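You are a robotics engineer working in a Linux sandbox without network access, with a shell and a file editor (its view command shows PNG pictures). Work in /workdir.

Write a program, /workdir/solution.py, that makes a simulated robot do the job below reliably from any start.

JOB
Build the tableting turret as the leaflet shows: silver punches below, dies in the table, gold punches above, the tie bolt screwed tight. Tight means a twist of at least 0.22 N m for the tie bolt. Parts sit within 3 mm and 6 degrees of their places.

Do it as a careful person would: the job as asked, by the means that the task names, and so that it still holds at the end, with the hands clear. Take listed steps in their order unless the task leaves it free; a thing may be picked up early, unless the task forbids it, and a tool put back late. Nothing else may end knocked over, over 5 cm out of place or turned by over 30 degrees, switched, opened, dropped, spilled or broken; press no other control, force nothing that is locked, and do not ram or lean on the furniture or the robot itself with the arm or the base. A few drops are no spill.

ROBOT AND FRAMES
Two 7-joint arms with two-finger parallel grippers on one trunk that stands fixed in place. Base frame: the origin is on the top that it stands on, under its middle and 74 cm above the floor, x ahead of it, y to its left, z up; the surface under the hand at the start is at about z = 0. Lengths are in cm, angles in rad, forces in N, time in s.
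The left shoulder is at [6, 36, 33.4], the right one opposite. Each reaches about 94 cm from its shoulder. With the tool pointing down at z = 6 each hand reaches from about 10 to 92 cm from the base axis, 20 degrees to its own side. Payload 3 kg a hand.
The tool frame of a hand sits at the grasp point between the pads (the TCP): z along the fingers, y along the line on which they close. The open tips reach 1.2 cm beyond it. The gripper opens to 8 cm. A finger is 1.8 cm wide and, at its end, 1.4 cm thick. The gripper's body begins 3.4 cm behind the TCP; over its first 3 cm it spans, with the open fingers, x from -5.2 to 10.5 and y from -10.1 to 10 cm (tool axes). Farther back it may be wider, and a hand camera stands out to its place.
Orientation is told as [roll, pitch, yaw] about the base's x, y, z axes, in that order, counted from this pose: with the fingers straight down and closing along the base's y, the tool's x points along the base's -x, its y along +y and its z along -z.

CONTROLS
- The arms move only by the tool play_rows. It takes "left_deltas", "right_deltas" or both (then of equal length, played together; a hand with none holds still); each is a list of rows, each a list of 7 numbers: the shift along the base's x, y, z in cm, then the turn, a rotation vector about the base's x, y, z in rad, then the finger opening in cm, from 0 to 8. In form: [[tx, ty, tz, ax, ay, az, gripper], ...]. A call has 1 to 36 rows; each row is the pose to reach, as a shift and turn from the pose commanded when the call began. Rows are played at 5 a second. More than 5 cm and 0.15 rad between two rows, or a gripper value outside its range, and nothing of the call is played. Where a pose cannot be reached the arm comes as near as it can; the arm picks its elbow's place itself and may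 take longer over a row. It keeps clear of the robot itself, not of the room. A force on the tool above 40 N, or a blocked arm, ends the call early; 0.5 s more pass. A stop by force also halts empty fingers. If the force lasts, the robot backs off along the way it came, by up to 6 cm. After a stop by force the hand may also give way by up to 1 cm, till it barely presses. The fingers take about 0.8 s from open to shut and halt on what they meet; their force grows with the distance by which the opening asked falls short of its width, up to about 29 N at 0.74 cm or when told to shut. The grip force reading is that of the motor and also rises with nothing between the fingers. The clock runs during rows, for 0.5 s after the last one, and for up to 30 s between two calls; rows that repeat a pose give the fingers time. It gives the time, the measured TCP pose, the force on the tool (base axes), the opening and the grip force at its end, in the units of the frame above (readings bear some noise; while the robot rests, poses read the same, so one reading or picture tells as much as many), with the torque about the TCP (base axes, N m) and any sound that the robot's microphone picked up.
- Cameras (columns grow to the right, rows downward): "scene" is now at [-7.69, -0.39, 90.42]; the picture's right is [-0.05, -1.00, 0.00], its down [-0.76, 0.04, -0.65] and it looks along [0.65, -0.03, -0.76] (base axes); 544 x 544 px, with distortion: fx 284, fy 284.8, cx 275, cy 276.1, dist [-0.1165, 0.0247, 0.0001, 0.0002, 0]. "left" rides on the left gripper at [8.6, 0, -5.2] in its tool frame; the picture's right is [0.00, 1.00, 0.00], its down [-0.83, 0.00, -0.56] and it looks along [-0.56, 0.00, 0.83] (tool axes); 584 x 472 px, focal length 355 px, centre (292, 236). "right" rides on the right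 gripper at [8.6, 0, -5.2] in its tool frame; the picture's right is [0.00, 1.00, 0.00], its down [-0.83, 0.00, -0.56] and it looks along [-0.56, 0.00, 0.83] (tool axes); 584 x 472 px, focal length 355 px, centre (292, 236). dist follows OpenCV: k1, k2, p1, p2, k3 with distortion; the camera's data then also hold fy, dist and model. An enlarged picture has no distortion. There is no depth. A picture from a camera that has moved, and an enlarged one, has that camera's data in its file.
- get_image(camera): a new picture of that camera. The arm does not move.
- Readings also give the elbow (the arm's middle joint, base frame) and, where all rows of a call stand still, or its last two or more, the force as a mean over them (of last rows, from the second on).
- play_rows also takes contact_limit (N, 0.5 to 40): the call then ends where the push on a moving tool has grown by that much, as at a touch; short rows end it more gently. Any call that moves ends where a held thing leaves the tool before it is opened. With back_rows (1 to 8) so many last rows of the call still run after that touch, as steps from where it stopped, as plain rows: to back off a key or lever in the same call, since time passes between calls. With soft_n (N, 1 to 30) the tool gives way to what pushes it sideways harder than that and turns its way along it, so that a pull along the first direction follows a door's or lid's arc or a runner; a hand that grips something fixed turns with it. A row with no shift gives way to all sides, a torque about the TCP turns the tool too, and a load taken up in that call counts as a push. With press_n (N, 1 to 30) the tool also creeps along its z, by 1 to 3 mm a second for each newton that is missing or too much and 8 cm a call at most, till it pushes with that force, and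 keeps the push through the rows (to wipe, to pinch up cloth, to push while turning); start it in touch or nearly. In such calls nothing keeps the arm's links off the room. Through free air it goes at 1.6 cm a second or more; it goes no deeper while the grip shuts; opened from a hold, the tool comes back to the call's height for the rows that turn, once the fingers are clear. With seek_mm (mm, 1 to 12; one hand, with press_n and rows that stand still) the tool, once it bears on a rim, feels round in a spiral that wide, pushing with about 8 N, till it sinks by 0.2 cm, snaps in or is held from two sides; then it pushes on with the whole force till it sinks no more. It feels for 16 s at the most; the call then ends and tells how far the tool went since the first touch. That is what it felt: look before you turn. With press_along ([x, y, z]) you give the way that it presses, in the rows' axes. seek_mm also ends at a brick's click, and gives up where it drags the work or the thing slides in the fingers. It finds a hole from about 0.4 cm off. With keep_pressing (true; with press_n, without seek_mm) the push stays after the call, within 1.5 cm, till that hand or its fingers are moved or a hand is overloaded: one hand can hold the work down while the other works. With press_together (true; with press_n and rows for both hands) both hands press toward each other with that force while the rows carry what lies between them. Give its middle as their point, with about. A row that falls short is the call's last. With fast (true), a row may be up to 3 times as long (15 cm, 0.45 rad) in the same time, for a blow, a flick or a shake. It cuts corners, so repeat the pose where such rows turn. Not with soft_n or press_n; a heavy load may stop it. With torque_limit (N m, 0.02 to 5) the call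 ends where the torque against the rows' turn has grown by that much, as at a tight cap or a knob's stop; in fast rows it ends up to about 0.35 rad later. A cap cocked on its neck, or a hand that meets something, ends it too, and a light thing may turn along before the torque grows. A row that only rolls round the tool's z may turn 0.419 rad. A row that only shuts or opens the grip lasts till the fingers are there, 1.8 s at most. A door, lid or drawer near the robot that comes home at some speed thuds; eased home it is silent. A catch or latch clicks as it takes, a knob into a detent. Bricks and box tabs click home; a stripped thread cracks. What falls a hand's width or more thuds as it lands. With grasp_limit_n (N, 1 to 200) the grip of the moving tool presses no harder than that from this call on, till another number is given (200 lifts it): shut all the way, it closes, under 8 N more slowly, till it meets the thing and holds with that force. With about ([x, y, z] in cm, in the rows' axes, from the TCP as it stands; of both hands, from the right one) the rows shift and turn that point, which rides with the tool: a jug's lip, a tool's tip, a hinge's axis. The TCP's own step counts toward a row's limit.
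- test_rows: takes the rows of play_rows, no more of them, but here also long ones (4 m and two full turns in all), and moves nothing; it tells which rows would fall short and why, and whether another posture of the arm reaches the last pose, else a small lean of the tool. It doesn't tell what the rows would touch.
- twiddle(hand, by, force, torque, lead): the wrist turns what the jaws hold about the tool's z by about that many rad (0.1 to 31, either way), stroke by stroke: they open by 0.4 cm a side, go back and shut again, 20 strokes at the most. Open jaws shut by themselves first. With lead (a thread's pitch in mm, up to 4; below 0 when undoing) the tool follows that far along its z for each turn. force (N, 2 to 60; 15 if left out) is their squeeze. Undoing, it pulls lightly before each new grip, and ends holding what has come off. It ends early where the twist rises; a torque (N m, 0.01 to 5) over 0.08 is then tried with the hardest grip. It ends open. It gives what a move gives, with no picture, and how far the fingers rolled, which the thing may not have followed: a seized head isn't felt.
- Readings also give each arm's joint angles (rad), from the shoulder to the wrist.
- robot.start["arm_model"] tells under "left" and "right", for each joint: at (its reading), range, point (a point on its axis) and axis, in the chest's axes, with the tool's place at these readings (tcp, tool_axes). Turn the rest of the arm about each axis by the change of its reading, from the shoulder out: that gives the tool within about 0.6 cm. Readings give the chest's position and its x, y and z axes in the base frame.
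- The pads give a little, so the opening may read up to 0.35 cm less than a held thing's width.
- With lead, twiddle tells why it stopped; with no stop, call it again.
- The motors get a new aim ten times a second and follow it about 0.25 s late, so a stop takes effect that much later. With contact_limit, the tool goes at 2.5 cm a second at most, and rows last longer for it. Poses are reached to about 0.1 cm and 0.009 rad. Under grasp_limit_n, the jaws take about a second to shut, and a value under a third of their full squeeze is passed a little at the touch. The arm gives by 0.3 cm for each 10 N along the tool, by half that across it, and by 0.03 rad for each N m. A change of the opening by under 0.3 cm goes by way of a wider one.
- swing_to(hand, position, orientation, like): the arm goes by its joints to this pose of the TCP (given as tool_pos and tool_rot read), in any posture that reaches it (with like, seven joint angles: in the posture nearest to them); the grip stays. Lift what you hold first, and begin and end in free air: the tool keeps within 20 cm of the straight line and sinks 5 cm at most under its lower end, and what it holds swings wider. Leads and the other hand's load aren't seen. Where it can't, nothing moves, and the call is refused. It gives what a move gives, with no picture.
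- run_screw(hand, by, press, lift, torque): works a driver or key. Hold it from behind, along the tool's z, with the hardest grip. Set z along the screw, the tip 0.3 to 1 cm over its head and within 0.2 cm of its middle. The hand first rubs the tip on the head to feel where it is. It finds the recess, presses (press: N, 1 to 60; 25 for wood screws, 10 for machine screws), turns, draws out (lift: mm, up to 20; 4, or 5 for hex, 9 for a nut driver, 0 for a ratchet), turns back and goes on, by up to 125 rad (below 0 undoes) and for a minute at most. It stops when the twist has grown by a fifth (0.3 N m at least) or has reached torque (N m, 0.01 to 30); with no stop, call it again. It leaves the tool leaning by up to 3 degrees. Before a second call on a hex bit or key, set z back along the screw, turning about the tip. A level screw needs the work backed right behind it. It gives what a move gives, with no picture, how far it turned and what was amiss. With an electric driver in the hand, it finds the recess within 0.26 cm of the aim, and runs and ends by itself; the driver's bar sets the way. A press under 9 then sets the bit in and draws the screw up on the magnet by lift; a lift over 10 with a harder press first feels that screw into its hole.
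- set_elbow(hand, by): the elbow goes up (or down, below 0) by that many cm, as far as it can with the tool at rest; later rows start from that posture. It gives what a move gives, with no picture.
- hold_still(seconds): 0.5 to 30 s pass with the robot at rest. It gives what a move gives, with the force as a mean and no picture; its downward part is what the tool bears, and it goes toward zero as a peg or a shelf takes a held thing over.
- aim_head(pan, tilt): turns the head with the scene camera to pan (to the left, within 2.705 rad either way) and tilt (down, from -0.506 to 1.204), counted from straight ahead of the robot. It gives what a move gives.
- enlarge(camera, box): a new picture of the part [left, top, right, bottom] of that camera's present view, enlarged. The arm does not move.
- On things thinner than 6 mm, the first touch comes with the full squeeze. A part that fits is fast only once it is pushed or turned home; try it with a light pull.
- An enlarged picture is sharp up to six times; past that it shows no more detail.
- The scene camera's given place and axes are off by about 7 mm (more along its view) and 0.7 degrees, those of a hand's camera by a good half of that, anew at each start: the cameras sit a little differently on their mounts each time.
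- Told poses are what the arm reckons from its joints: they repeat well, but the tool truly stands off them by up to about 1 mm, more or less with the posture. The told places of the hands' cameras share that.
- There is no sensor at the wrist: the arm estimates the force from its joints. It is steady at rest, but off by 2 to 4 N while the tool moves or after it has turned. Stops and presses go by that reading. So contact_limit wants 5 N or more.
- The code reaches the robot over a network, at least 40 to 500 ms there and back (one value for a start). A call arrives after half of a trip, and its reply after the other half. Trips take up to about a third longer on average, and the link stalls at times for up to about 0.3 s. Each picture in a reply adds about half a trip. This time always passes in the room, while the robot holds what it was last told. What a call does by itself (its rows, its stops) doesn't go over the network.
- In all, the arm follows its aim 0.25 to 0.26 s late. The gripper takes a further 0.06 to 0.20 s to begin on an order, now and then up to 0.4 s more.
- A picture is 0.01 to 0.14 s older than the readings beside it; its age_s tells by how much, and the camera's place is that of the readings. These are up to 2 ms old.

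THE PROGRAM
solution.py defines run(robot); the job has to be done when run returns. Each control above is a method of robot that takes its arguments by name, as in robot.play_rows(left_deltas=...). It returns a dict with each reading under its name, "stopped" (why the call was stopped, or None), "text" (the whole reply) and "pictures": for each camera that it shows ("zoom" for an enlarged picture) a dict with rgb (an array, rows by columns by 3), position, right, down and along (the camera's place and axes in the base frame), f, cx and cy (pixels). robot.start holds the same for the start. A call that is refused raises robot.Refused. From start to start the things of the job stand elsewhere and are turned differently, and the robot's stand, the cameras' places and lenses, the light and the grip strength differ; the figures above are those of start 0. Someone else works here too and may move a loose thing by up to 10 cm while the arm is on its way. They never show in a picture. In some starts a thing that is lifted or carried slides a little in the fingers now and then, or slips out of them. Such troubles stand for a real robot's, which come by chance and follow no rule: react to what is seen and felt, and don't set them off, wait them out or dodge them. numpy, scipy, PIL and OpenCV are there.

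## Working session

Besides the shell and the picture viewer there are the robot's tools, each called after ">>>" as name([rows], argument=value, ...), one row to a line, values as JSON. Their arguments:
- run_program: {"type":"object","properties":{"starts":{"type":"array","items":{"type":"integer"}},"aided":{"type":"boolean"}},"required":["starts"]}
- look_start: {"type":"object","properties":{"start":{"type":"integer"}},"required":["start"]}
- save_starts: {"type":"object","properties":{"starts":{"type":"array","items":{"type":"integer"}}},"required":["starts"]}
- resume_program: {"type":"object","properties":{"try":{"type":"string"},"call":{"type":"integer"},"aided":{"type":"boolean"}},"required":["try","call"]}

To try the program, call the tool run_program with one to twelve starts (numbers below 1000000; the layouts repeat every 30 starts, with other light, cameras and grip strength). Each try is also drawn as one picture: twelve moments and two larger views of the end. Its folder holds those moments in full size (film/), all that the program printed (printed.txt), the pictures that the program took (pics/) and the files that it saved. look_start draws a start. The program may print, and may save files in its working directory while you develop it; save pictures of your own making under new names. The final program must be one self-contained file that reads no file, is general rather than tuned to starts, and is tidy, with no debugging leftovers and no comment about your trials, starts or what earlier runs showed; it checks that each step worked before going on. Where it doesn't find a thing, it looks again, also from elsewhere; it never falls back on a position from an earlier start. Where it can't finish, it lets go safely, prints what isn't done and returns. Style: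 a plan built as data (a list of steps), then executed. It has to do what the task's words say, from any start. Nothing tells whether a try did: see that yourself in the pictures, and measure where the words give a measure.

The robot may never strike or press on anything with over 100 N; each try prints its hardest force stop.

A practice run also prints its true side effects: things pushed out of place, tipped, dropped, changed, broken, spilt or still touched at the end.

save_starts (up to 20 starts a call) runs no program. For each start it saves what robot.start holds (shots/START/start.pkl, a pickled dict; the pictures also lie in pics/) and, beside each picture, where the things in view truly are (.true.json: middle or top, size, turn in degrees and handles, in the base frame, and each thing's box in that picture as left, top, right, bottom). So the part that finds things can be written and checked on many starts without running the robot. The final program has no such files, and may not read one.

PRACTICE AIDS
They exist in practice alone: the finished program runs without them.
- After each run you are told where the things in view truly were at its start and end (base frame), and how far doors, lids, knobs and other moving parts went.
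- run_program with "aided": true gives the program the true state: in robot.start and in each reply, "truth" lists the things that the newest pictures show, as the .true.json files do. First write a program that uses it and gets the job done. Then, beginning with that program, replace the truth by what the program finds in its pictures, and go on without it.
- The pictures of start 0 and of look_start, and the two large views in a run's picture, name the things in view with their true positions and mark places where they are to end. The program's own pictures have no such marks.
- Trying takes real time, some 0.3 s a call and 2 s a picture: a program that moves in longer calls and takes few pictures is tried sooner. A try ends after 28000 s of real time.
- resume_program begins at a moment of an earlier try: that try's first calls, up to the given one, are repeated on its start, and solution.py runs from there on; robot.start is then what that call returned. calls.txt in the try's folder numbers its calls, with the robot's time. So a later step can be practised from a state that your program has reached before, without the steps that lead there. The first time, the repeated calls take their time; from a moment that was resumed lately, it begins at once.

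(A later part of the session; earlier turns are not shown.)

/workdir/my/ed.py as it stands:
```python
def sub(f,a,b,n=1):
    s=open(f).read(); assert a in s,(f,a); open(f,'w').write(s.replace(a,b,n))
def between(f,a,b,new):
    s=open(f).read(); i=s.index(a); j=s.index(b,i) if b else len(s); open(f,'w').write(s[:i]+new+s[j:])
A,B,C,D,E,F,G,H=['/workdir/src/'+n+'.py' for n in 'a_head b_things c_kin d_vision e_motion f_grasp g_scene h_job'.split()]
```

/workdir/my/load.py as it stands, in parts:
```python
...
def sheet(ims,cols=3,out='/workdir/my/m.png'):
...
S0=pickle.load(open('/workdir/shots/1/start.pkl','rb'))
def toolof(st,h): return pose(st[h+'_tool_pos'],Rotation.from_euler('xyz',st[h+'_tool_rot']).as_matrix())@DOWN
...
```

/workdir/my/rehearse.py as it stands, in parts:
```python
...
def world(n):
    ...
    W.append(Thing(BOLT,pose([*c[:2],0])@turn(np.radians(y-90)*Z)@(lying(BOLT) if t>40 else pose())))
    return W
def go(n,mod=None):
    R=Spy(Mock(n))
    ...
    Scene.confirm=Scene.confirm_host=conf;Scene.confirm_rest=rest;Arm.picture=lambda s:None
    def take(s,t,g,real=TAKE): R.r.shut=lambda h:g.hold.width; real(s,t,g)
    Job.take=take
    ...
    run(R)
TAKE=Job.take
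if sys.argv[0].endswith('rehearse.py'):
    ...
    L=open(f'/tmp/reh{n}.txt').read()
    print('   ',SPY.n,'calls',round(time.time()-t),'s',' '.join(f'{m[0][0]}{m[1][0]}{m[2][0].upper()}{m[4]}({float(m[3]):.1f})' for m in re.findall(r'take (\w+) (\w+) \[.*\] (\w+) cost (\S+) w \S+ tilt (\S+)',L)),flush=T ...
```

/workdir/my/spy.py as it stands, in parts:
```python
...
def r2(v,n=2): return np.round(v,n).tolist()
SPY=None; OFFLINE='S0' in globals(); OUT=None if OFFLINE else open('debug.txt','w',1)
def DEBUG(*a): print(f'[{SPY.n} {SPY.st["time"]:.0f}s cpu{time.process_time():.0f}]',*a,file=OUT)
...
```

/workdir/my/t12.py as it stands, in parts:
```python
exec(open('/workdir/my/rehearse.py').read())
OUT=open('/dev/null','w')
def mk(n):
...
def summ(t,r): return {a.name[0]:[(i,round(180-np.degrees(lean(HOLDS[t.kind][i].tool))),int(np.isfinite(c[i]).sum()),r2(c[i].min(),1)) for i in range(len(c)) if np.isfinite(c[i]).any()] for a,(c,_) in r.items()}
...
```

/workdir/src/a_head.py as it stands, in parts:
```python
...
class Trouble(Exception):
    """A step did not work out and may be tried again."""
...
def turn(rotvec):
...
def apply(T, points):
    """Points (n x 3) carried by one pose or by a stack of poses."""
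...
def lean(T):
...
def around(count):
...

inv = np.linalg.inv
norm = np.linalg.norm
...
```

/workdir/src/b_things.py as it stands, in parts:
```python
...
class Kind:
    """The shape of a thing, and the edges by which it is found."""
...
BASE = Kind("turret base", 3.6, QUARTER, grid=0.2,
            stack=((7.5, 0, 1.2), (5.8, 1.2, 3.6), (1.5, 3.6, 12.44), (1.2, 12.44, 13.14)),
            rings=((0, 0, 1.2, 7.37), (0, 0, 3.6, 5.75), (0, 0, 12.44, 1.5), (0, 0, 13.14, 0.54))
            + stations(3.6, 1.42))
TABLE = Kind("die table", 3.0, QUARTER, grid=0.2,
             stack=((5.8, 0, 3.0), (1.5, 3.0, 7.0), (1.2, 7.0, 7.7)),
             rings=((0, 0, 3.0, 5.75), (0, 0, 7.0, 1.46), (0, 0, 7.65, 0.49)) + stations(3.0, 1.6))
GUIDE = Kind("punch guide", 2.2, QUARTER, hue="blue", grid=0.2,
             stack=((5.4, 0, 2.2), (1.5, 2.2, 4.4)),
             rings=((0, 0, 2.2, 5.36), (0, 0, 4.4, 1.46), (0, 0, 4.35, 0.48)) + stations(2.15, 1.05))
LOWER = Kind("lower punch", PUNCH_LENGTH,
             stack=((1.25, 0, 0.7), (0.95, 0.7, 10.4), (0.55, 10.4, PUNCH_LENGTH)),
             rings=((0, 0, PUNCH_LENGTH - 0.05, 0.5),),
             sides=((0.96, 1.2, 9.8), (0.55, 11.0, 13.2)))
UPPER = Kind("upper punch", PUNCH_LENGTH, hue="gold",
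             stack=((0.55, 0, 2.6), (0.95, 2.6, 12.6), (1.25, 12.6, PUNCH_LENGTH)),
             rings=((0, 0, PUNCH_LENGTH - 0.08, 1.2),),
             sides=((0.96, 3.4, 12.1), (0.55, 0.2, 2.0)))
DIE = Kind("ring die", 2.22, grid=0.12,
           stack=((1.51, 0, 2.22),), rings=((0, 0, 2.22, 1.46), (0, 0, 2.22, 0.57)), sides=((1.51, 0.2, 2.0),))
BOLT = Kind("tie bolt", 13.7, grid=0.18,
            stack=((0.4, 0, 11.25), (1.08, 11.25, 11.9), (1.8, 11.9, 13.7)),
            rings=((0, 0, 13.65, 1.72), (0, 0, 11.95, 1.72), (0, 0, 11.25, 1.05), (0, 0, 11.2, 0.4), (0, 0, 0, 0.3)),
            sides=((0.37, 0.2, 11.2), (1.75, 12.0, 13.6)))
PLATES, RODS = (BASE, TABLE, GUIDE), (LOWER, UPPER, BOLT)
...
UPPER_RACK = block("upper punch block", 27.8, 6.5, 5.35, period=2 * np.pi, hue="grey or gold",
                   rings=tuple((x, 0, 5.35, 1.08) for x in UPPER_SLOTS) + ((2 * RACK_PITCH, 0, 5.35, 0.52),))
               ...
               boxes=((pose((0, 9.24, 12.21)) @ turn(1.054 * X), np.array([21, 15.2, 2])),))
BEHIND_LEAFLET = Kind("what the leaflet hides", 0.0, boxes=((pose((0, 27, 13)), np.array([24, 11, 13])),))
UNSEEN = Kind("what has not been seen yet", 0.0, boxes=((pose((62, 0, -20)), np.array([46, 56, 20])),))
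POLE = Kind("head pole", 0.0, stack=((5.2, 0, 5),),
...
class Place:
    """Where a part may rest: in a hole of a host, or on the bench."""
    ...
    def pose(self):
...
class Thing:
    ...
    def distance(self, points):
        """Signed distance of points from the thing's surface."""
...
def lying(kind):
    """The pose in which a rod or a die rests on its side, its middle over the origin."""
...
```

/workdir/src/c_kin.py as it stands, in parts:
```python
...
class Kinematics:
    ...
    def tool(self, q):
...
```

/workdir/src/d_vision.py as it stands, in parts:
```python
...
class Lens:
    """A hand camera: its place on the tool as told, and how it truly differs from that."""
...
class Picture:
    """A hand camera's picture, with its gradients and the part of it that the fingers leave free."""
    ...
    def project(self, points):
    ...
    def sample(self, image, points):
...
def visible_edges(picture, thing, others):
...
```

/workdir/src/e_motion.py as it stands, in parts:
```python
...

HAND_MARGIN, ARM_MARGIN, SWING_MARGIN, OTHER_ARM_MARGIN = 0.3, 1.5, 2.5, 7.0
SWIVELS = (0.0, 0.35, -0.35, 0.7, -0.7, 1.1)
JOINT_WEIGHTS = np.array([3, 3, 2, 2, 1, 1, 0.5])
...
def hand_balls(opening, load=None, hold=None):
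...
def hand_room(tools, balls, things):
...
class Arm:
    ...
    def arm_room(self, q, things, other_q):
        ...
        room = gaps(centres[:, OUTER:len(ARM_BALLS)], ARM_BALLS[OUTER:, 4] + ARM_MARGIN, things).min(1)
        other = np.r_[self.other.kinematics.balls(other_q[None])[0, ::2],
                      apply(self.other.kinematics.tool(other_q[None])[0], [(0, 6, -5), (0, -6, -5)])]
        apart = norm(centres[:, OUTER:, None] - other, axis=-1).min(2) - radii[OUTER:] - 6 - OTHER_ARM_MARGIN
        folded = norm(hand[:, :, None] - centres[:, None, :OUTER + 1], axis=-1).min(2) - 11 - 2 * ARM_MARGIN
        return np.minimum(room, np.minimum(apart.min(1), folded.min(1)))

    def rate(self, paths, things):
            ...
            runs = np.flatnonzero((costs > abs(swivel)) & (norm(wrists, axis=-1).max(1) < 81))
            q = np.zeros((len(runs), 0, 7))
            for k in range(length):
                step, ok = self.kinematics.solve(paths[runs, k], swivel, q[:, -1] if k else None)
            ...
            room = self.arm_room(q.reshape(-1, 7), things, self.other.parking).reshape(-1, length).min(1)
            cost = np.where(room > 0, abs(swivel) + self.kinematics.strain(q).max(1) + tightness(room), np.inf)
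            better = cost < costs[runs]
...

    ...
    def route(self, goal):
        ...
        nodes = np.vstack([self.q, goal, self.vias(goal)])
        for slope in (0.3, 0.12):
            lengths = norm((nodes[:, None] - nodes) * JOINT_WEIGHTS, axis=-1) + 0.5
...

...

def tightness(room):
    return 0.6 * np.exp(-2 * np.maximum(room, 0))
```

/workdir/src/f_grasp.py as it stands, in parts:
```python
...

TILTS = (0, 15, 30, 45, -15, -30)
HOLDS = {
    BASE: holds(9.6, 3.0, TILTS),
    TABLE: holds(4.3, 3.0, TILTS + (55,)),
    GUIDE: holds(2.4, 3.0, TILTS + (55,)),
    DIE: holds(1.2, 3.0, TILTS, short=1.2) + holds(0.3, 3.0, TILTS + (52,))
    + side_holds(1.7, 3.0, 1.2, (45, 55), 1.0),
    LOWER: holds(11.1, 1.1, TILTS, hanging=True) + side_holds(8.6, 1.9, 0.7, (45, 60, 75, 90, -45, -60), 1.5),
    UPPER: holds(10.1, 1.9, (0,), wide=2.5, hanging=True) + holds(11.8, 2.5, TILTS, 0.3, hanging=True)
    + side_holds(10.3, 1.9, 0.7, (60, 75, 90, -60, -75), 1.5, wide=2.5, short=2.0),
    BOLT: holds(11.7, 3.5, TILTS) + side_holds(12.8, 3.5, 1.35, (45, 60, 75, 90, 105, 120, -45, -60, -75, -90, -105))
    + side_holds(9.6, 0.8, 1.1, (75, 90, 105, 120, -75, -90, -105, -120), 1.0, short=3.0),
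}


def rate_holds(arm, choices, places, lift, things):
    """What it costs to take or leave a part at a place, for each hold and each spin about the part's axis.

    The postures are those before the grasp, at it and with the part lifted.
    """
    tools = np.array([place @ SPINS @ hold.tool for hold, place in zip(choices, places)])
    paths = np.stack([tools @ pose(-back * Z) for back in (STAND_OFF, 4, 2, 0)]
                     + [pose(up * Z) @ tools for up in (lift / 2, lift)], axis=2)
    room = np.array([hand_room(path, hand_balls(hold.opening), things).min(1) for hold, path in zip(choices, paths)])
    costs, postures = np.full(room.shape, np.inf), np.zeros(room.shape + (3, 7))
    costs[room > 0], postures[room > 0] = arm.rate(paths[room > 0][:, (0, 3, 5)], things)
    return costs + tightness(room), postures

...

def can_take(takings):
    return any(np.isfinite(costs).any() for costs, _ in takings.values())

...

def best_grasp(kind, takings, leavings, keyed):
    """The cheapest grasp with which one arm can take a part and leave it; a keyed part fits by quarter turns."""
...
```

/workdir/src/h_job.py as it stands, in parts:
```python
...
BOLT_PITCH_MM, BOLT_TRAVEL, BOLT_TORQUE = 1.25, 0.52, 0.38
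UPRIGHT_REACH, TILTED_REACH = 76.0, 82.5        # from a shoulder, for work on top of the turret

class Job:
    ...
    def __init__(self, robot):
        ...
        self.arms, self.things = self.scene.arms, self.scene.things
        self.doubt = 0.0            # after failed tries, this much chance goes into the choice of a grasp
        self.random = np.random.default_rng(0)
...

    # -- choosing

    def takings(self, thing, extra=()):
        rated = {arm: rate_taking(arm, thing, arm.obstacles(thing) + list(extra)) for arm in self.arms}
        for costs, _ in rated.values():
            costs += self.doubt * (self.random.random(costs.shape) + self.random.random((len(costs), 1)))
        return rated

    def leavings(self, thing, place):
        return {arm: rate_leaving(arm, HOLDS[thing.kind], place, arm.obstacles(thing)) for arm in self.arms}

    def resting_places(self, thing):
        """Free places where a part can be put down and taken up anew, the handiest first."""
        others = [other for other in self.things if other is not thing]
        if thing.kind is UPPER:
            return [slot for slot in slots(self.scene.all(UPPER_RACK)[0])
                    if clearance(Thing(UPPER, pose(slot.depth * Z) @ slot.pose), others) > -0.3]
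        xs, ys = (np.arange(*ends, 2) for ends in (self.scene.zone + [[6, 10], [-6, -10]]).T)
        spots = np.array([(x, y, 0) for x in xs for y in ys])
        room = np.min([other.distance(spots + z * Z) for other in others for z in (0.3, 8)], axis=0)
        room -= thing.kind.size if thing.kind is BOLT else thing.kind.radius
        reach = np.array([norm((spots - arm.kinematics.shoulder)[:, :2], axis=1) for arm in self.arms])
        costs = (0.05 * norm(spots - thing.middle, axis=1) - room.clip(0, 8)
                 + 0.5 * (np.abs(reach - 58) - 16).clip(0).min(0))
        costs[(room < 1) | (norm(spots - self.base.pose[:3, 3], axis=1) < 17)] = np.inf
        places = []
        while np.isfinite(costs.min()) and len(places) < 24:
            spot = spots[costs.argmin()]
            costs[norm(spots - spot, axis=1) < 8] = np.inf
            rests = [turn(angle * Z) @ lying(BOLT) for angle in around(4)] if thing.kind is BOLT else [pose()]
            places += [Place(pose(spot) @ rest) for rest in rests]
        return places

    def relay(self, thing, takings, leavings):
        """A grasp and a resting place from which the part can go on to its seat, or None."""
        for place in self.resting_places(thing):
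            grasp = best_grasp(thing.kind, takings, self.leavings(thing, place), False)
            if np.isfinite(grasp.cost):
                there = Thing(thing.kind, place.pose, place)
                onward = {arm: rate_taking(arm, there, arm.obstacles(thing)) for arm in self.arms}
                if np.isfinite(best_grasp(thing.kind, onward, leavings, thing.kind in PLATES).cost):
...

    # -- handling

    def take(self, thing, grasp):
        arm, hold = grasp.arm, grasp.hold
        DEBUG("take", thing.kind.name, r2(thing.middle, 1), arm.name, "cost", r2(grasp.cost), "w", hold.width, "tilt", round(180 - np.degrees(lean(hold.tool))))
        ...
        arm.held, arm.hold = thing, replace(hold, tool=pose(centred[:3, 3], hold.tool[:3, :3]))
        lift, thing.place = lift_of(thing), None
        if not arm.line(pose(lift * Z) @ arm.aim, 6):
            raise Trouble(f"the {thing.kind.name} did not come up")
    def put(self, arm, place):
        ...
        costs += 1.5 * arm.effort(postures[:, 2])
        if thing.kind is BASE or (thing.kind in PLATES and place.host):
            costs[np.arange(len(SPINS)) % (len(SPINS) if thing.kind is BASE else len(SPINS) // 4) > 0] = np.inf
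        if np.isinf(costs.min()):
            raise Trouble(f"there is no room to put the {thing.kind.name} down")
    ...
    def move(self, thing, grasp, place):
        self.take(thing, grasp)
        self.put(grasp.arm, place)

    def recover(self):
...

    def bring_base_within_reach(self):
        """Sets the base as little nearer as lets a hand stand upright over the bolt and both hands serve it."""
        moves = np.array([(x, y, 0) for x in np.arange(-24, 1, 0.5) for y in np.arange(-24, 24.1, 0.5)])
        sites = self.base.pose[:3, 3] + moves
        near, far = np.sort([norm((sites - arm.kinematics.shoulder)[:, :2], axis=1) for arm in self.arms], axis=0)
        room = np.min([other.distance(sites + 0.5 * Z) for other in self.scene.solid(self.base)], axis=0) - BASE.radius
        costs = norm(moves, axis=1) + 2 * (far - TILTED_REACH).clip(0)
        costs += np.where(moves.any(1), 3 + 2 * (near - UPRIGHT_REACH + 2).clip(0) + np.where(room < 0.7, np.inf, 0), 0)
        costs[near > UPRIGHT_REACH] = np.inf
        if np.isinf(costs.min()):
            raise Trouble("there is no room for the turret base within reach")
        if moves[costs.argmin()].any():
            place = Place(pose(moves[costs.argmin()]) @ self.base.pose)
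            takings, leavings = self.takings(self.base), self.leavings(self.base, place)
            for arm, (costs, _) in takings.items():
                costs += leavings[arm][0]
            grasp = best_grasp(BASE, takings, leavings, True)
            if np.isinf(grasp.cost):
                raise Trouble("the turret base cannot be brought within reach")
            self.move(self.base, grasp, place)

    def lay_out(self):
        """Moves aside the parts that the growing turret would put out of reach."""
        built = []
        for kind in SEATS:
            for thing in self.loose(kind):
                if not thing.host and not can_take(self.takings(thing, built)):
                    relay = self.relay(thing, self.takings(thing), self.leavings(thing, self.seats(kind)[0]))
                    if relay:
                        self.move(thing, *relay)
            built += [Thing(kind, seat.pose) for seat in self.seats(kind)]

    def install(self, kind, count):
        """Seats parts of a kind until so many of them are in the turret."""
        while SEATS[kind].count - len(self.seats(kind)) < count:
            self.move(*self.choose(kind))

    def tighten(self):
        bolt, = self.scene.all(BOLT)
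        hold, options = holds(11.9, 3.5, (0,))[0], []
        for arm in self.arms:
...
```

View /workdir/my/m.png

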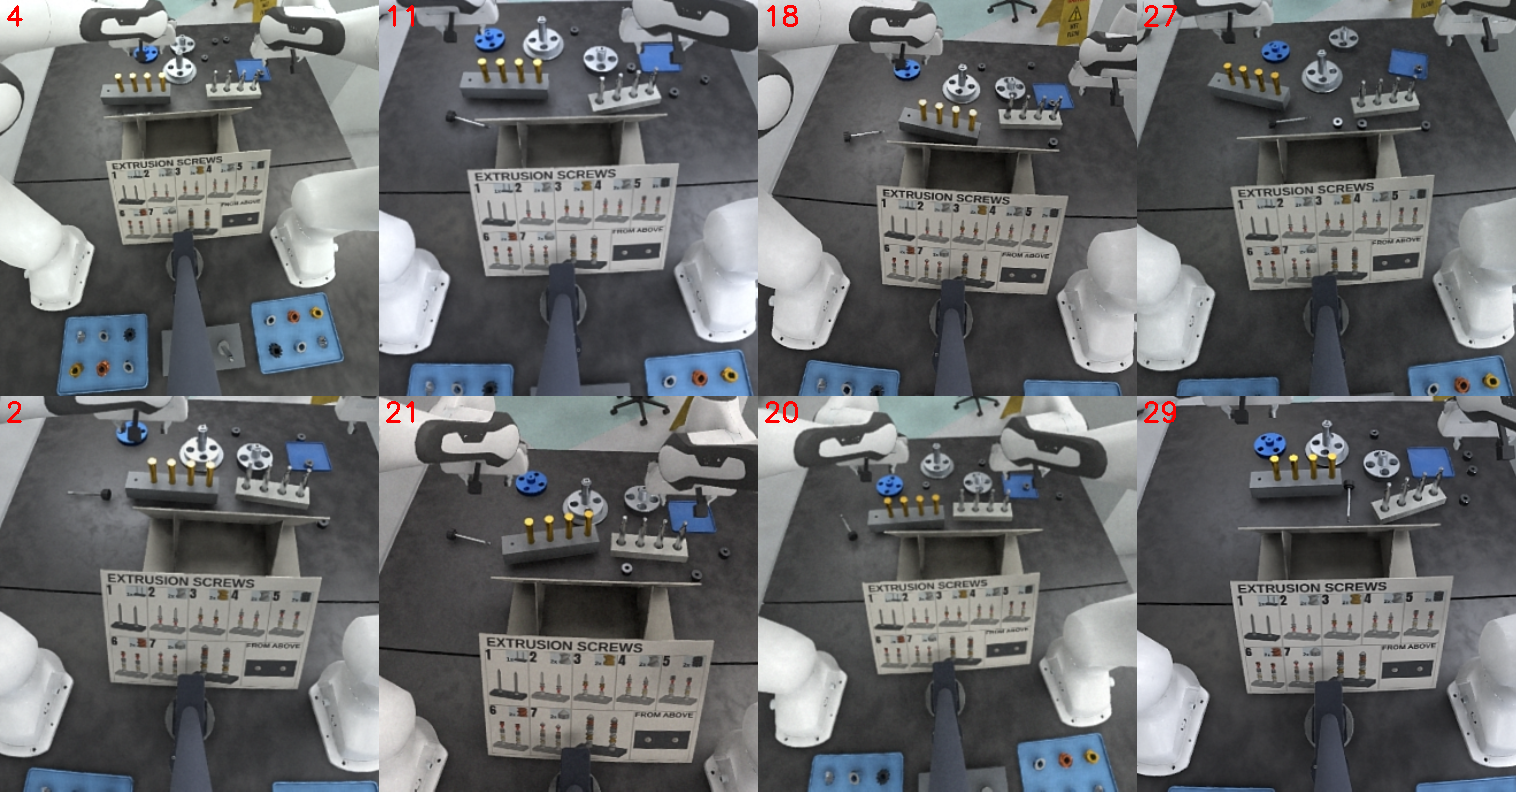

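```bash
cd /workdir; export OMP_NUM_THREADS=1 OPENBLAS_NUM_THREADS=1; python - <<'EOF'
exec(open('my/ed.py').read())
sub(B,"""BEHIND_LEAFLET = Kind("what the leaflet hides", 0.0, boxes=((pose((0, 27, 13)), np.array([24, 11, 13])),))
""","""BEHIND_LEAFLET = Kind("what the leaflet hides", 0.0, boxes=((pose((0, 20, 12)), np.array([17, 5, 12])),
                                                            (pose((0, 32, 13)), np.array([27, 8, 13]))))
""")
sub(A,"""inv = np.linalg.inv""","""def cheapest(spots, costs, spacing, count):
    \"\"\"The indices of the cheapest spots that lie at least so far apart.\"\"\"
    chosen, costs = [], costs.copy()
    while len(chosen) < count and np.isfinite(costs.min()):
        chosen.append(costs.argmin())
        costs[norm(spots - spots[chosen[-1]], axis=1) < spacing] = np.inf
    return chosen


def spots_in(area, step):
    xs, ys = (np.arange(low, high + 1e-6, step) for low, high in np.transpose(area))
    return np.array([(x, y, 0) for x in xs for y in ys])


inv = np.linalg.inv""")
sub(E,"0.3, 1.5, 2.5, 7.0","0.3, 0.6, 3.0, 4.5")
sub(E,"SWIVELS = (0.0, 0.35, -0.35, 0.7, -0.7, 1.1)","SWIVELS = (0.0, 0.3, -0.35, 0.6, -0.7, 0.85, 1.1)")
sub(E,"[0, ::2],","[0, 1::2],")
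sub(E,"- 11 - 2 * ARM_MARGIN","- 13.5")
sub(E,"+ tightness(room), np.inf)","+ tightness(room, 3), np.inf)")
sub(E,"""def tightness(room):
    return 0.6 * np.exp(-2 * np.maximum(room, 0))""","""def tightness(room, weight):
    return weight * np.exp(-1.5 * np.maximum(room, 0))""")
sub(F,"costs + tightness(room)","costs + tightness(room, 0.6)")
sub(E,"for slope in (0.3, 0.12):","for slope in (0.3, 0.12, 0.02):")
between(F,"TILTS = (0,","def rate_holds",'''TILTS = (0, 15, 30, 45, -15, -30)
ACROSS = (60, 75, 90, 105, 120, -60, -75, -90, -105, -120)
HOLDS = {
    BASE: holds(9.6, 3.0, TILTS),
    TABLE: holds(4.3, 3.0, TILTS + (55,)) + side_holds(6.5, 3.0, 0.7, (30, 37, 45, 55), 2.0),
    GUIDE: holds(2.4, 3.0, TILTS + (55,)) + side_holds(4.0, 3.0, 0.7, (30, 37, 45, 55), 2.0),
    DIE: holds(1.2, 3.0, TILTS, short=1.2) + holds(0.3, 3.0, TILTS + (52,))
    + side_holds(1.7, 3.0, 1.2, (45, 55), 1.0) + side_holds(2.0, 3.0, 0.7, (30, 37, 45, 55), 2.0),
    LOWER: holds(11.1, 1.1, TILTS, hanging=True) + side_holds(8.6, 1.9, 0.7, (45, 60, 75, 90, -45, -60), 1.5),
    UPPER: holds(10.1, 1.9, (0,), wide=2.5, hanging=True) + holds(11.8, 2.5, TILTS, 0.3, hanging=True)
    + side_holds(10.3, 1.9, 0.7, (60, 75, 90, -60, -75), 1.5, wide=2.5, short=2.0),
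    BOLT: holds(11.7, 3.5, TILTS) + side_holds(12.8, 3.5, 1.35, (45, -45) + ACROSS)
    + side_holds(9.6, 0.8, 1.1, (75, 90, 105, 120, -75, -90, -105, -120), 1.0, short=3.0),
}
DRAG_HOLDS = {
    BASE: HOLDS[BASE],
    LOWER: side_holds(2.2, 1.9, 0.6, ACROSS, 0.5) + side_holds(6, 1.9, 0.6, ACROSS)
    + side_holds(12.2, 1.1, 0.5, ACROSS, 1.0),
    UPPER: side_holds(11, 1.9, 0.6, ACROSS, 0.5) + side_holds(7, 1.9, 0.6, ACROSS)
    + side_holds(1, 1.1, 0.5, ACROSS, 1.0),
    BOLT: side_holds(12.8, 3.5, 0.8, ACROSS) + side_holds(7, 0.8, 0.4, ACROSS, 0.3)
    + side_holds(4.5, 0.8, 0.4, ACROSS, 0.6) + side_holds(2, 0.8, 0.4, ACROSS, 1.0),
}


''')
between(F,"def best_grasp",None,'''def cheapest_grasp(choices, ratings):
    """The best of the holds and spins that were rated for each arm, or None if there is none."""
    grasps = []
    for arm, (costs, postures) in ratings.items():
        costs = costs + arm.effort(postures[:, :, 0])
        index, spin = np.unravel_index(costs.argmin(), costs.shape)
        hold = replace(choices[index], tool=SPINS[spin] @ choices[index].tool)
        grasps.append(Grasp(costs[index, spin], arm, hold, postures[index, spin, 0]))
    return min((grasp for grasp in grasps if np.isfinite(grasp.cost)), key=lambda grasp: grasp.cost, default=None)


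def carrying_grasp(kind, takings, leavings, keyed):
    """The cheapest grasp with which one arm can take a part and leave it; a keyed part fits by quarter turns."""
    misfit = np.where(keyed * (np.subtract.outer(*[np.arange(len(SPINS))] * 2) % (len(SPINS) // 4)), np.inf, 0)
    ratings = {}
    for arm, (take, before) in takings.items():
        leave, after = leavings[arm]
        carry = 0.12 * norm((before[:, :, None, 2] - after[:, None, :, 2]) * JOINT_WEIGHTS, axis=-1)
        ratings[arm] = take + (carry + misfit + leave[:, None]).min(2), before
    return cheapest_grasp(HOLDS[kind], ratings)


''')
sub(F,"def can_take(takings):\n    return any(np.isfinite(costs).any() for costs, _ in takings.values())","def possible(ratings):\n    return any(np.isfinite(costs).any() for costs, _ in ratings.values())")
between(H,"    # -- choosing","    # -- handling",'''    # -- choosing

    def takings(self, thing, things=None):
        others = [other for other in things or self.things if other is not thing]
        ratings = {arm: rate_taking(arm, thing, others) for arm in self.arms}
        for costs, _ in ratings.values():
            costs += self.doubt * (self.random.random(costs.shape) + self.random.random((len(costs), 1)))
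        return ratings

    def leavings(self, place, *parts):
        return {arm: rate_leaving(arm, HOLDS[parts[0].kind], place, arm.obstacles(*parts)) for arm in self.arms}

    def awkwardness(self, thing, spots):
        """How hard a part would be to take from each of these spots on the bench."""
        room = np.min([other.distance(spots + z * Z) for other in self.things if other is not thing for z in (0.3, 8)],
                      axis=0) - thing.kind.radius
        reach = np.array([norm((spots - arm.kinematics.shoulder)[:, :2], axis=1) for arm in self.arms])
        costs = 0.5 * (np.abs(reach - 58) - 16).clip(0).min(0) - room.clip(0, 10)
        return np.where((room < 1) | (norm(spots - self.site, axis=1) < 17), np.inf, costs)

    def resting_places(self, thing):
        """Free places where a part can be put down and taken up anew, the handiest first."""
        if thing.kind is UPPER:
            return [slot for slot in slots(self.scene.all(UPPER_RACK)[0])
                    if clearance(Thing(UPPER, pose(slot.depth * Z) @ slot.pose), self.scene.solid(thing)) > -0.3]
        spots = spots_in(self.scene.zone + [[6, 10], [-6, -10]], 2)
        costs = self.awkwardness(thing, spots) + 0.05 * norm(spots - thing.middle, axis=1)
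        rests = [turn(angle * Z) @ lying(BOLT) for angle in around(4)] if thing.kind is BOLT else [pose()]
        return [Place(pose(spot) @ rest) for spot in spots[cheapest(spots, costs, 8, 10)] for rest in rests
                if clearance(Thing(thing.kind, pose(spot) @ rest), self.scene.solid(thing)) > 1]

    def relay(self, thing, takings, leavings=None):
        """A grasp and a resting place for a part, such that it can go on from there to be left so; or None."""
        for place in self.resting_places(thing) if possible(takings) else []:
            grasp = carrying_grasp(thing.kind, takings, self.leavings(place, thing), False)
            if grasp and leavings:
                others = [other for other in self.things if other is not thing]
                onward = self.takings(Thing(thing.kind, place.pose, place), others)
                grasp = carrying_grasp(thing.kind, onward, leavings, thing.kind in PLATES) and grasp
            if grasp:
                return grasp, place
        return None

    def choose(self, kind):
        """The part to be moved next, its grasp, and the seat or resting place that it goes to; or None."""
        parts = {thing: self.takings(thing) for thing in self.loose(kind)}
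        parts = {thing: takings for thing, takings in parts.items() if possible(takings)}
        for seat in self.seats(kind) if parts else []:
            leavings = self.leavings(seat, *parts)
            grasps = {thing: carrying_grasp(kind, takings, leavings, kind in PLATES)
                      for thing, takings in parts.items() if possible(leavings)}
            for thing in sorted(grasps, key=lambda part: (bool(part.host), grasps[part].cost if grasps[part] else 99)):
                way = (grasps[thing], seat) if grasps[thing] else self.relay(thing, parts[thing], leavings)
                if way:
                    return thing, *way
        return None

    def stranded(self, move):
        """The loose parts that no hand could take when their turn comes, were the base moved so."""
        things = [thing for thing in self.things if thing is not self.base] + [Thing(BASE, pose(move) @ self.base.pose)]
        parts = []
        for kind in SEATS:
            parts += [part for part in self.loose(kind) if not part.host and not possible(self.takings(part, things))]
            things = ([thing for thing in things if thing not in self.loose(kind)]
                      + [Thing(kind, pose(move) @ seat.pose) for seat in self.seats(kind)])
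        return parts

    def in_the_way(self, thing, move):
        """The things that a part would run into if it slid so."""
        stops = [replace(thing, pose=pose(share * move + 0.1 * Z) @ thing.pose) for share in np.linspace(0, 1, 9)]
        rooms = {other: [clearance(stop, [other]) for stop in stops] for other in self.scene.solid(thing)}
        return [other for other, room in rooms.items() if min(room) < min(room[0] - 0.05, 0.5)]

''')
between(H,"    def take(self, thing, grasp):","        arm, hold = grasp.arm","    def take(self, thing, grasp, lift):\n")
sub(H,"        lift, thing.place = lift_of(thing), None\n","        thing.place = None\n")
sub(H,"""        if thing.kind is BASE or (thing.kind in PLATES and place.host):
            costs[np.arange(len(SPINS)) % (len(SPINS) if thing.kind is BASE else len(SPINS) // 4) > 0] = np.inf
""","""        if thing.kind in PLATES and place.host:
            costs[np.arange(len(SPINS)) % (len(SPINS) // 4) > 0] = np.inf
""")
sub(H,"""        self.take(thing, grasp)
        self.put(grasp.arm, place)
""","""        self.take(thing, grasp, lift_of(thing))
        self.put(grasp.arm, place)

    def drag(self, thing, move):
        \"\"\"Slides a part straight along the bench, and tells whether a hand could do that.\"\"\"
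        choices, ratings = DRAG_HOLDS[thing.kind], {}
        for arm in self.arms:
            stops = [rate_holds(arm, choices, [pose(share * move) @ thing.pose] * len(choices), DRAG_LIFT,
                                arm.obstacles(thing)) for share in (0, 0.33, 0.67, 1)]
            costs, postures = (np.array(values) for values in zip(*stops))
            costs[:, np.abs(np.diff(postures[..., 1, :], axis=0)).max((0, 3)) > 0.7] = np.inf
            ratings[arm] = costs.max(0) + [[hold.cost] for hold in choices], postures[0]
        grasp = cheapest_grasp(choices, ratings)
        if grasp:
            arm, place = grasp.arm, Place(pose(move) @ thing.pose)
            self.take(thing, grasp, DRAG_LIFT)
            arm.line(pose(move) @ arm.aim, 2.5, contact_limit=20)
            arm.line(pose(-DRAG_LIFT * Z) @ arm.aim, 1)
            self.release(arm)
            self.scene.confirm_rest(thing, place, arm.picture())
        return bool(grasp)
""")
between(H,"    def bring_base_within_reach","    def tighten",'''    def bring_base_within_reach(self):
        """Slides the base as little as lets a hand stand upright over it and leaves the loose parts within reach."""
        moves = spots_in([[-20, -20], [4, 20]], 0.5)
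        sites, loose = self.base.pose[:3, 3] + moves, self.scene.all(TABLE, GUIDE, DIE, BOLT)
        near, far = np.sort([norm((sites - arm.kinematics.shoulder)[:, :2], axis=1) for arm in self.arms], axis=0)
        costs = 3 + norm(moves, axis=1) + 2 * (near - UPRIGHT_REACH + 2).clip(0)
        for other in self.scene.solid(self.base):
            costs[other.distance(sites + 0.8 * Z) < BASE.radius + 0.8] += 6 if other in loose else np.inf
        costs = np.where(moves.any(1), costs, 0) + np.where(near > UPRIGHT_REACH, np.inf, (far - TILTED_REACH).clip(0))
        options = []
        for index in cheapest(moves, costs, 3, 16):
            if not options or costs[index] < min(options)[0]:
                options.append((costs[index] + 25 * len(self.stranded(moves[index])), index))
        for _, index in sorted(options):
            self.site, blocking = sites[index], self.in_the_way(self.base, moves[index])
            if not moves[index].any() or (all(other in loose and self.put_aside(other) for other in blocking)
                                          and self.drag(self.base, moves[index])):
                return
        raise Trouble("the turret base cannot be brought within reach")

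    def put_aside(self, thing):
        """Carries or drags a part to a handier place, and tells whether a hand could do that."""
        relay = self.relay(thing, self.takings(thing))
        if relay:
            self.move(thing, *relay)
        return bool(relay) or self.drag_clear(thing)

    def drag_clear(self, rod):
        if rod.kind not in RODS or rod.upright:
            return False
        moves, grip = spots_in([[-16, -16], [16, 16]], 1), apply(rod.pose, [0.85 * rod.kind.height * Z])[0] * [1, 1, 0]
        costs = self.awkwardness(rod, grip + moves) + 0.1 * norm(moves, axis=1)
        others = [other for other in self.things if other is not rod]
        return any(move.any() and not self.in_the_way(rod, move)
                   and possible(self.takings(replace(rod, pose=pose(move) @ rod.pose), others)) and self.drag(rod, move)
                   for move in moves[cheapest(moves, costs, 3, 60)])

    def lay_out(self):
        """Moves aside the parts that the growing turret would put out of reach."""
        for thing in self.stranded(0 * X):
            self.put_aside(thing)

    def install(self, kind, count):
        """Seats parts of a kind until so many of them are in the turret."""
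        for _ in range(6):
            if SEATS[kind].count - len(self.seats(kind)) >= count:
                return
            choice = self.choose(kind)
            if choice:
                self.move(*choice)
            elif not any(self.drag_clear(thing) for thing in self.loose(kind)):
                break
        raise Trouble(f"no {kind.name} can be taken to its seat")

''')
sub(H,"UPRIGHT_REACH, TILTED_REACH =","DRAG_LIFT = 0.5\nUPRIGHT_REACH, TILTED_REACH =")
sub(H,"        self.doubt = 0.0 ","        self.site = None            # where the turret is built\n        self.doubt = 0.0 ")
sub('my/rehearse.py',"def take(s,t,g,real=TAKE): R.r.shut=lambda h:g.hold.width; real(s,t,g)","def take(s,t,g,l,real=TAKE): R.r.shut=lambda h:g.hold.width; real(s,t,g,l)")
sub('my/rehearse.py',"TAKE=Job.take","TAKE=Job.take;TRIES=2")
sub('my/rehearse.py',"print('   ',SPY.n,","print('   ',re.findall(r'drag .*',L),SPY.n,")
sub(H,"            self.take(thing, grasp, DRAG_LIFT)\n","            self.take(thing, grasp, DRAG_LIFT)\n            DEBUG('   drag', r2(move[:2], 1))\n")
EOF
(python my/rehearse.py 4 11 3 14 20 6 > /tmp/r1.txt 2>&1 &) ; (python my/rehearse.py 18 27 8 10 21 24 > /tmp/r2.txt 2>&1 &); sleep 575; cat /tmp/r1.txt /tmp/r2.txt | cut -c1-260
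```

```text
== 4 fit the tie bolt: no tie bolt can be taken to its seat
fit the tie bolt: no tie bolt can be taken to its seat
Not done: fit the tie bolt; screw the tie bolt tight; fit upper punch 1 of 4; fit upper punch 2 of 4; fit upper punch 3 of 4; fit upper punch 4 of 4
    ['drag [-2.0, -0.5]'] 144 calls 352 s tbL0(0.7) lpL15(0.8) lpL0(0.3) lpL15(0.9) lpR0(0.9) dtR55(5.3) rdR0(1.2) rdR15(1.5) rdR45(3.4) rdR45(3.3) pgL15(1.9)
== 11 The turret is built.
    ['drag [-7.0, 4.0]'] 242 calls 102 s tbL15(1.0) lpL0(0.5) lpL0(0.5) lpL0(0.6) lpL15(1.0) dtL15(1.0) rdR0(1.1) rdL0(1.6) rdR0(1.0) rdL30(2.5) rdR15(1.9) rdR45(4.7) pgL15(1.4) tbL75(2.8) upL15(1.2) upL0(0.8) upL0(0.7) upL0(0.5)
== 18 The turret is built.
    ['drag [-4.5, 2.0]'] 208 calls 70 s tbL0(0.7) lpL0(0.4) lpL15(0.8) lpR0(0.9) lpR0(0.7) dtR0(0.3) rdR0(1.3) rdR15(2.1) rdR30(2.0) rdR45(5.0) pgL15(1.4) tbL75(1.4) upL15(1.1) upL0(0.7) upL0(0.7) upL0(0.6)
== 27 fit the tie bolt: no tie bolt can be taken to its seat
fit the tie bolt: no tie bolt can be taken to its seat
Not done: fit the tie bolt; screw the tie bolt tight; fit upper punch 1 of 4; fit upper punch 2 of 4; fit upper punch 3 of 4; fit upper punch 4 of 4
    ['drag [-2.0, -0.5]', 'drag [0.0, -6.0]'] 147 calls 497 s tbR0(0.7) tbR105(1.6) lpR0(0.6) lpR0(0.7) lpR0(0.6) lpR0(0.6) dtR45(5.0) rdR0(1.1) rdR15(1.4) rdR15(1.5) rdR15(1.4) pgL30(2.4)
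```

```bash
cd /workdir; export OMP_NUM_THREADS=1 OPENBLAS_NUM_THREADS=1; pkill -f rehearse.py; python - <<'EOF'
exec(open('my/ed.py').read())
sub(F,"""    room = np.array([hand_room(path, hand_balls(hold.opening), things).min(1) for hold, path in zip(choices, paths)])
""","""    near = [thing for thing in things if thing.distance(tools[:, 0, :3, 3]).min() < 30 + lift]
    room = np.zeros(tools.shape[:2])
    for hold, path, row in zip(choices, paths, room):
        balls = hand_balls(hold.opening)
        row[:] = hand_room(path[:, 3], balls, [])
        for stops in ([3], slice(None)):
            if (row > 0).any():
                row[row > 0] = hand_room(path[row > 0][:, stops], balls, near).min(1)
""")
sub(E,"""            q = np.zeros((len(runs), 0, 7))
""","""            if not len(runs):
                break
            q = np.zeros((len(runs), 0, 7))
""")
EOF
cat > my/t13.py <<'EOF'
exec(open('/workdir/my/t12.py').read())
for n in (4,27,3,8,10):
    j=mk(n);t=j.scene.all(BOLT)[0];j.site=j.base.pose[:3,3]
    j.things[:]=[o for o in j.things if o.kind not in(LOWER,TABLE,DIE,GUIDE)]
    t0=time.time();print(n,summ(t,j.takings(t)),round(time.time()-t0,1))
    ch=DRAG_HOLDS[BOLT]
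    for a in j.arms:
        c=rate_holds(a,ch,[t.pose]*len(ch),.5,a.obstacles(t))[0]
        print('  ',a.name,[(r2(h.tool[2,3]),round(180-np.degrees(lean(h.tool))),r2(x.min(),1)) for h,x in zip(ch,c) if np.isfinite(x).any()])
EOF
python my/t13.py
```

```text
4 {'l': [], 'r': []} 0.0
   left []
   right []
27 {'l': [], 'r': []} 0.0
   left [(4.5, 105, 0.7), (4.5, 120, 0.6), (4.5, 105, 1.5), (2.0, 90, 0.7), (2.0, 105, 0.5), (2.0, 120, 0.7), (2.0, 90, 1.5), (2.0, 105, 1.4)]
   right [(4.5, 105, 0.7), (4.5, 120, 0.7), (4.5, 105, 0.7), (2.0, 90, 1.0), (2.0, 105, 0.5), (2.0, 120, 0.8), (2.0, 90, 0.6), (2.0, 105, 0.5)]
3 {'l': [], 'r': []} 0.0
   left []
   right []
8 {'l': [], 'r': []} 0.0
   left []
   right [(4.5, 120, 0.7)]
10 {'l': [], 'r': []} 0.0
   left []
   right []
```

```bash
cd /workdir; export OMP_NUM_THREADS=1 OPENBLAS_NUM_THREADS=1; cat >> my/load.py <<'EOF'
def logpics(run):
    D=pickle.load(open(f'/workdir/runs/{run}/log.pkl','rb'));st=D['start'];L={h:Lens(S0['pictures'][h] if 'pictures' not in st or h not in st['pictures'] else st['pictures'][h],toolof(st if h in st.get('pictures',{}) else S0,h)) for h in('left','right')};P=[]
    for i,(k,a,r) in enumerate(D['log']):
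        if k=='get_image' and a['camera'] in L:
            p=Picture(r['pictures'][a['camera']],L[a['camera']],st[a['camera']+'_width']);p.n=i+1;p.truth=r.get('truth');P.append(p)
        elif isinstance(r,dict) and 'left_width' in r: st=r
    import re,ast
    c=re.findall(r'calibrated \d+ (.*)',open(f'/workdir/runs/{run}/debug.txt').read())
    if c:
        for h,e in zip(L,ast.literal_eval(c[-1])): L[h].error=np.array(e)/[1,1,1,100,100,100,100]
    return P
def crop(p,point,half=9,size=380,things=()):
    c=p.project(np.array([point],float))[0];r=half*p.f/norm(p.eye-point);s=size/2/r
    im=cv2.warpAffine(p.rgb.clip(0,255).astype(np.uint8),np.array([[s,0,size/2-s*c[0]],[0,s,size/2-s*c[1]]]),(size,size),flags=cv2.INTER_CUBIC)
    for t in things:
        for u,v in (p.project(visible_edges(p,t,())[0])-c)*s+size/2: cv2.circle(im,(int(u*8),int(v*8)),6,(255,0,0),-1,cv2.LINE_AA,3)
    return cv2.putText(im,str(getattr(p,'n','')),(3,16),0,.6,(255,255,0),2)
def seeing(P,point): return sorted([p for p in P if p.sample(p.free,np.array([point],float))[0]],key=lambda p:norm(p.eye-point))
EOF
python - <<'EOF'
exec(open('/workdir/my/load.py').read())
P=logpics('018_start4');pt=(51,18,1)
sheet([crop(p,pt) for p in seeing(P,pt)[:8]],4)
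EOF
```

```text
(no output)
```

View /workdir/my/m.png

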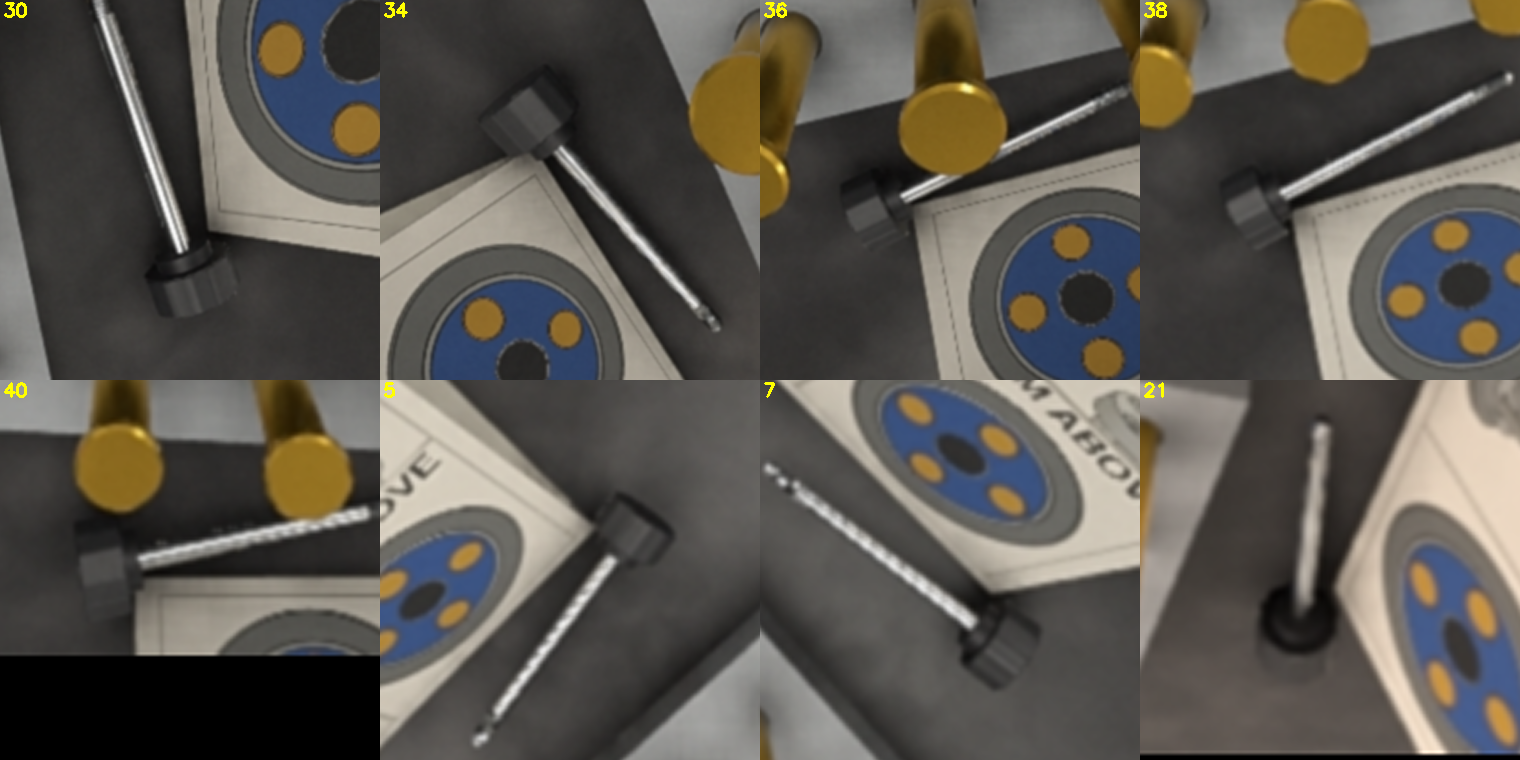

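```bash
cd /workdir; export OMP_NUM_THREADS=1 OPENBLAS_NUM_THREADS=1; python - <<'EOF'
exec(open('my/ed.py').read())
sub('my/rehearse.py',"    return W\n","    for f in glob.glob(f'/workdir/runs/*_start{n}/world.pkl'): W[-1].pose=w['tie bolt']\n    return W\n")
EOF
sed -i 's/(4,27,3,8,10)/(4,3,8,10,6,11,28)/' my/t13.py; python my/t13.py | cut -c1-420;  python my/top.py 4 3 8 10 6 11
```

```text
4 {'l': [], 'r': []} 0.0
   left []
   right []
3 {'l': [], 'r': []} 0.0
   left [(4.5, 120, 0.8)]
   right []
8 {'l': [], 'r': []} 0.0
   left [(4.5, 105, 0.7)]
   right [(4.5, 105, 0.7), (4.5, 120, 0.7)]
10 {'l': [], 'r': []} 0.0
   left []
   right []
6 {'l': [(5, 30, 1, 1.0), (7, 45, 1, 0.7), (8, 60, 1, 0.6), (9, 75, 1, 0.4), (10, 90, 1, 0.4), (11, 105, 1, 0.6), (12, 120, 1, 0.7), (13, 60, 1, 0.6), (14, 75, 1, 0.4), (15, 90, 1, 0.5), (16, 105, 1, 2.4), (18, 75, 3, 1.5), (19, 90, 1, 1.5), (20, 105, 1, 1.6), (21, 120, 1, 2.1), (22, 75, 3, 1.5), (23, 90, 1, 1.6)], 'r': []} 0.2
   left [(12.8, 60, 0.2), (12.8, 75, 0.2), (12.8, 90, 0.2), (12.8, 105, 0.3), (12.8, 120, 0.3), (12.8, 60, 0.2), (12.8, 75, 0.2), (12.8, 90, 0.3), (12.8, 105, 1.0), (7.0, 60, 0.3), (7.0, 75, 0.3), (7.0, 90, 0.3), (7.0, 105, 0.7), (7.0, 60, 0.3), (7.0, 75, 0.3), (7.0, 90, 0.5), (4.5, 60, 0.4), (4.5, 75, 0.5), (4.5, 60, 0.4), (4.5, 75, 0.5)]
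   right []
11 {'l': [(5, 30, 1, 1.0), (7, 45, 1, 0.8)], 'r': []} 0.0
   left [(12.8, 60, 0.4), (12.8, 75, 0.6), (12.8, 90, 1.1), (12.8, 105, 0.7), (12.8, 60, 0.4), (12.8, 75, 0.6), (12.8, 90, 1.2), (12.8, 105, 1.0), (7.0, 60, 0.6), (7.0, 75, 0.7), (7.0, 90, 0.8), (7.0, 60, 0.6), (4.5, 60, 0.8), (4.5, 75, 1.2), (4.5, 90, 1.2), (4.5, 105, 3.9), (4.5, 60, 0.8), (2.0, 75, 1.3), (2.0, 90, 1.4)]
   right []
28 {'l': [(0, 0, 24, 0.1), (1, 15, 24, 0.4), (2, 30, 24, 0.8), (3, 45, 12, 1.1), (4, 15, 22, 0.4), (5, 30, 21, 0.8), (6, 45, 12, 0.5), (7, 45, 12, 0.5), (8, 60, 9, 0.4), (9, 75, 8, 0.3), (10, 90, 6, 0.2), (11, 105, 1, 1.1), (13, 60, 9, 0.4), (14, 75, 8, 0.3), (15, 90, 6, 0.2), (18, 75, 6, 1.3), (19, 90, 6, 1.2), (22, 75, 3, 1.6)], 'r': [(0, 0, 24, 0.1), (1, 15, 16, 0.5), (2, 30, 12, 1.0), (4, 15, 14, 0.4), (5, 30, 8,
   left [(12.8, 60, 0.1), (12.8, 75, 0.1), (12.8, 90, 0.2), (12.8, 105, 0.9), (12.8, 60, 0.1), (12.8, 75, 0.1), (12.8, 90, 0.2), (7.0, 60, 0.4), (7.0, 75, 0.4), (7.0, 60, 0.4)]
   right []
```

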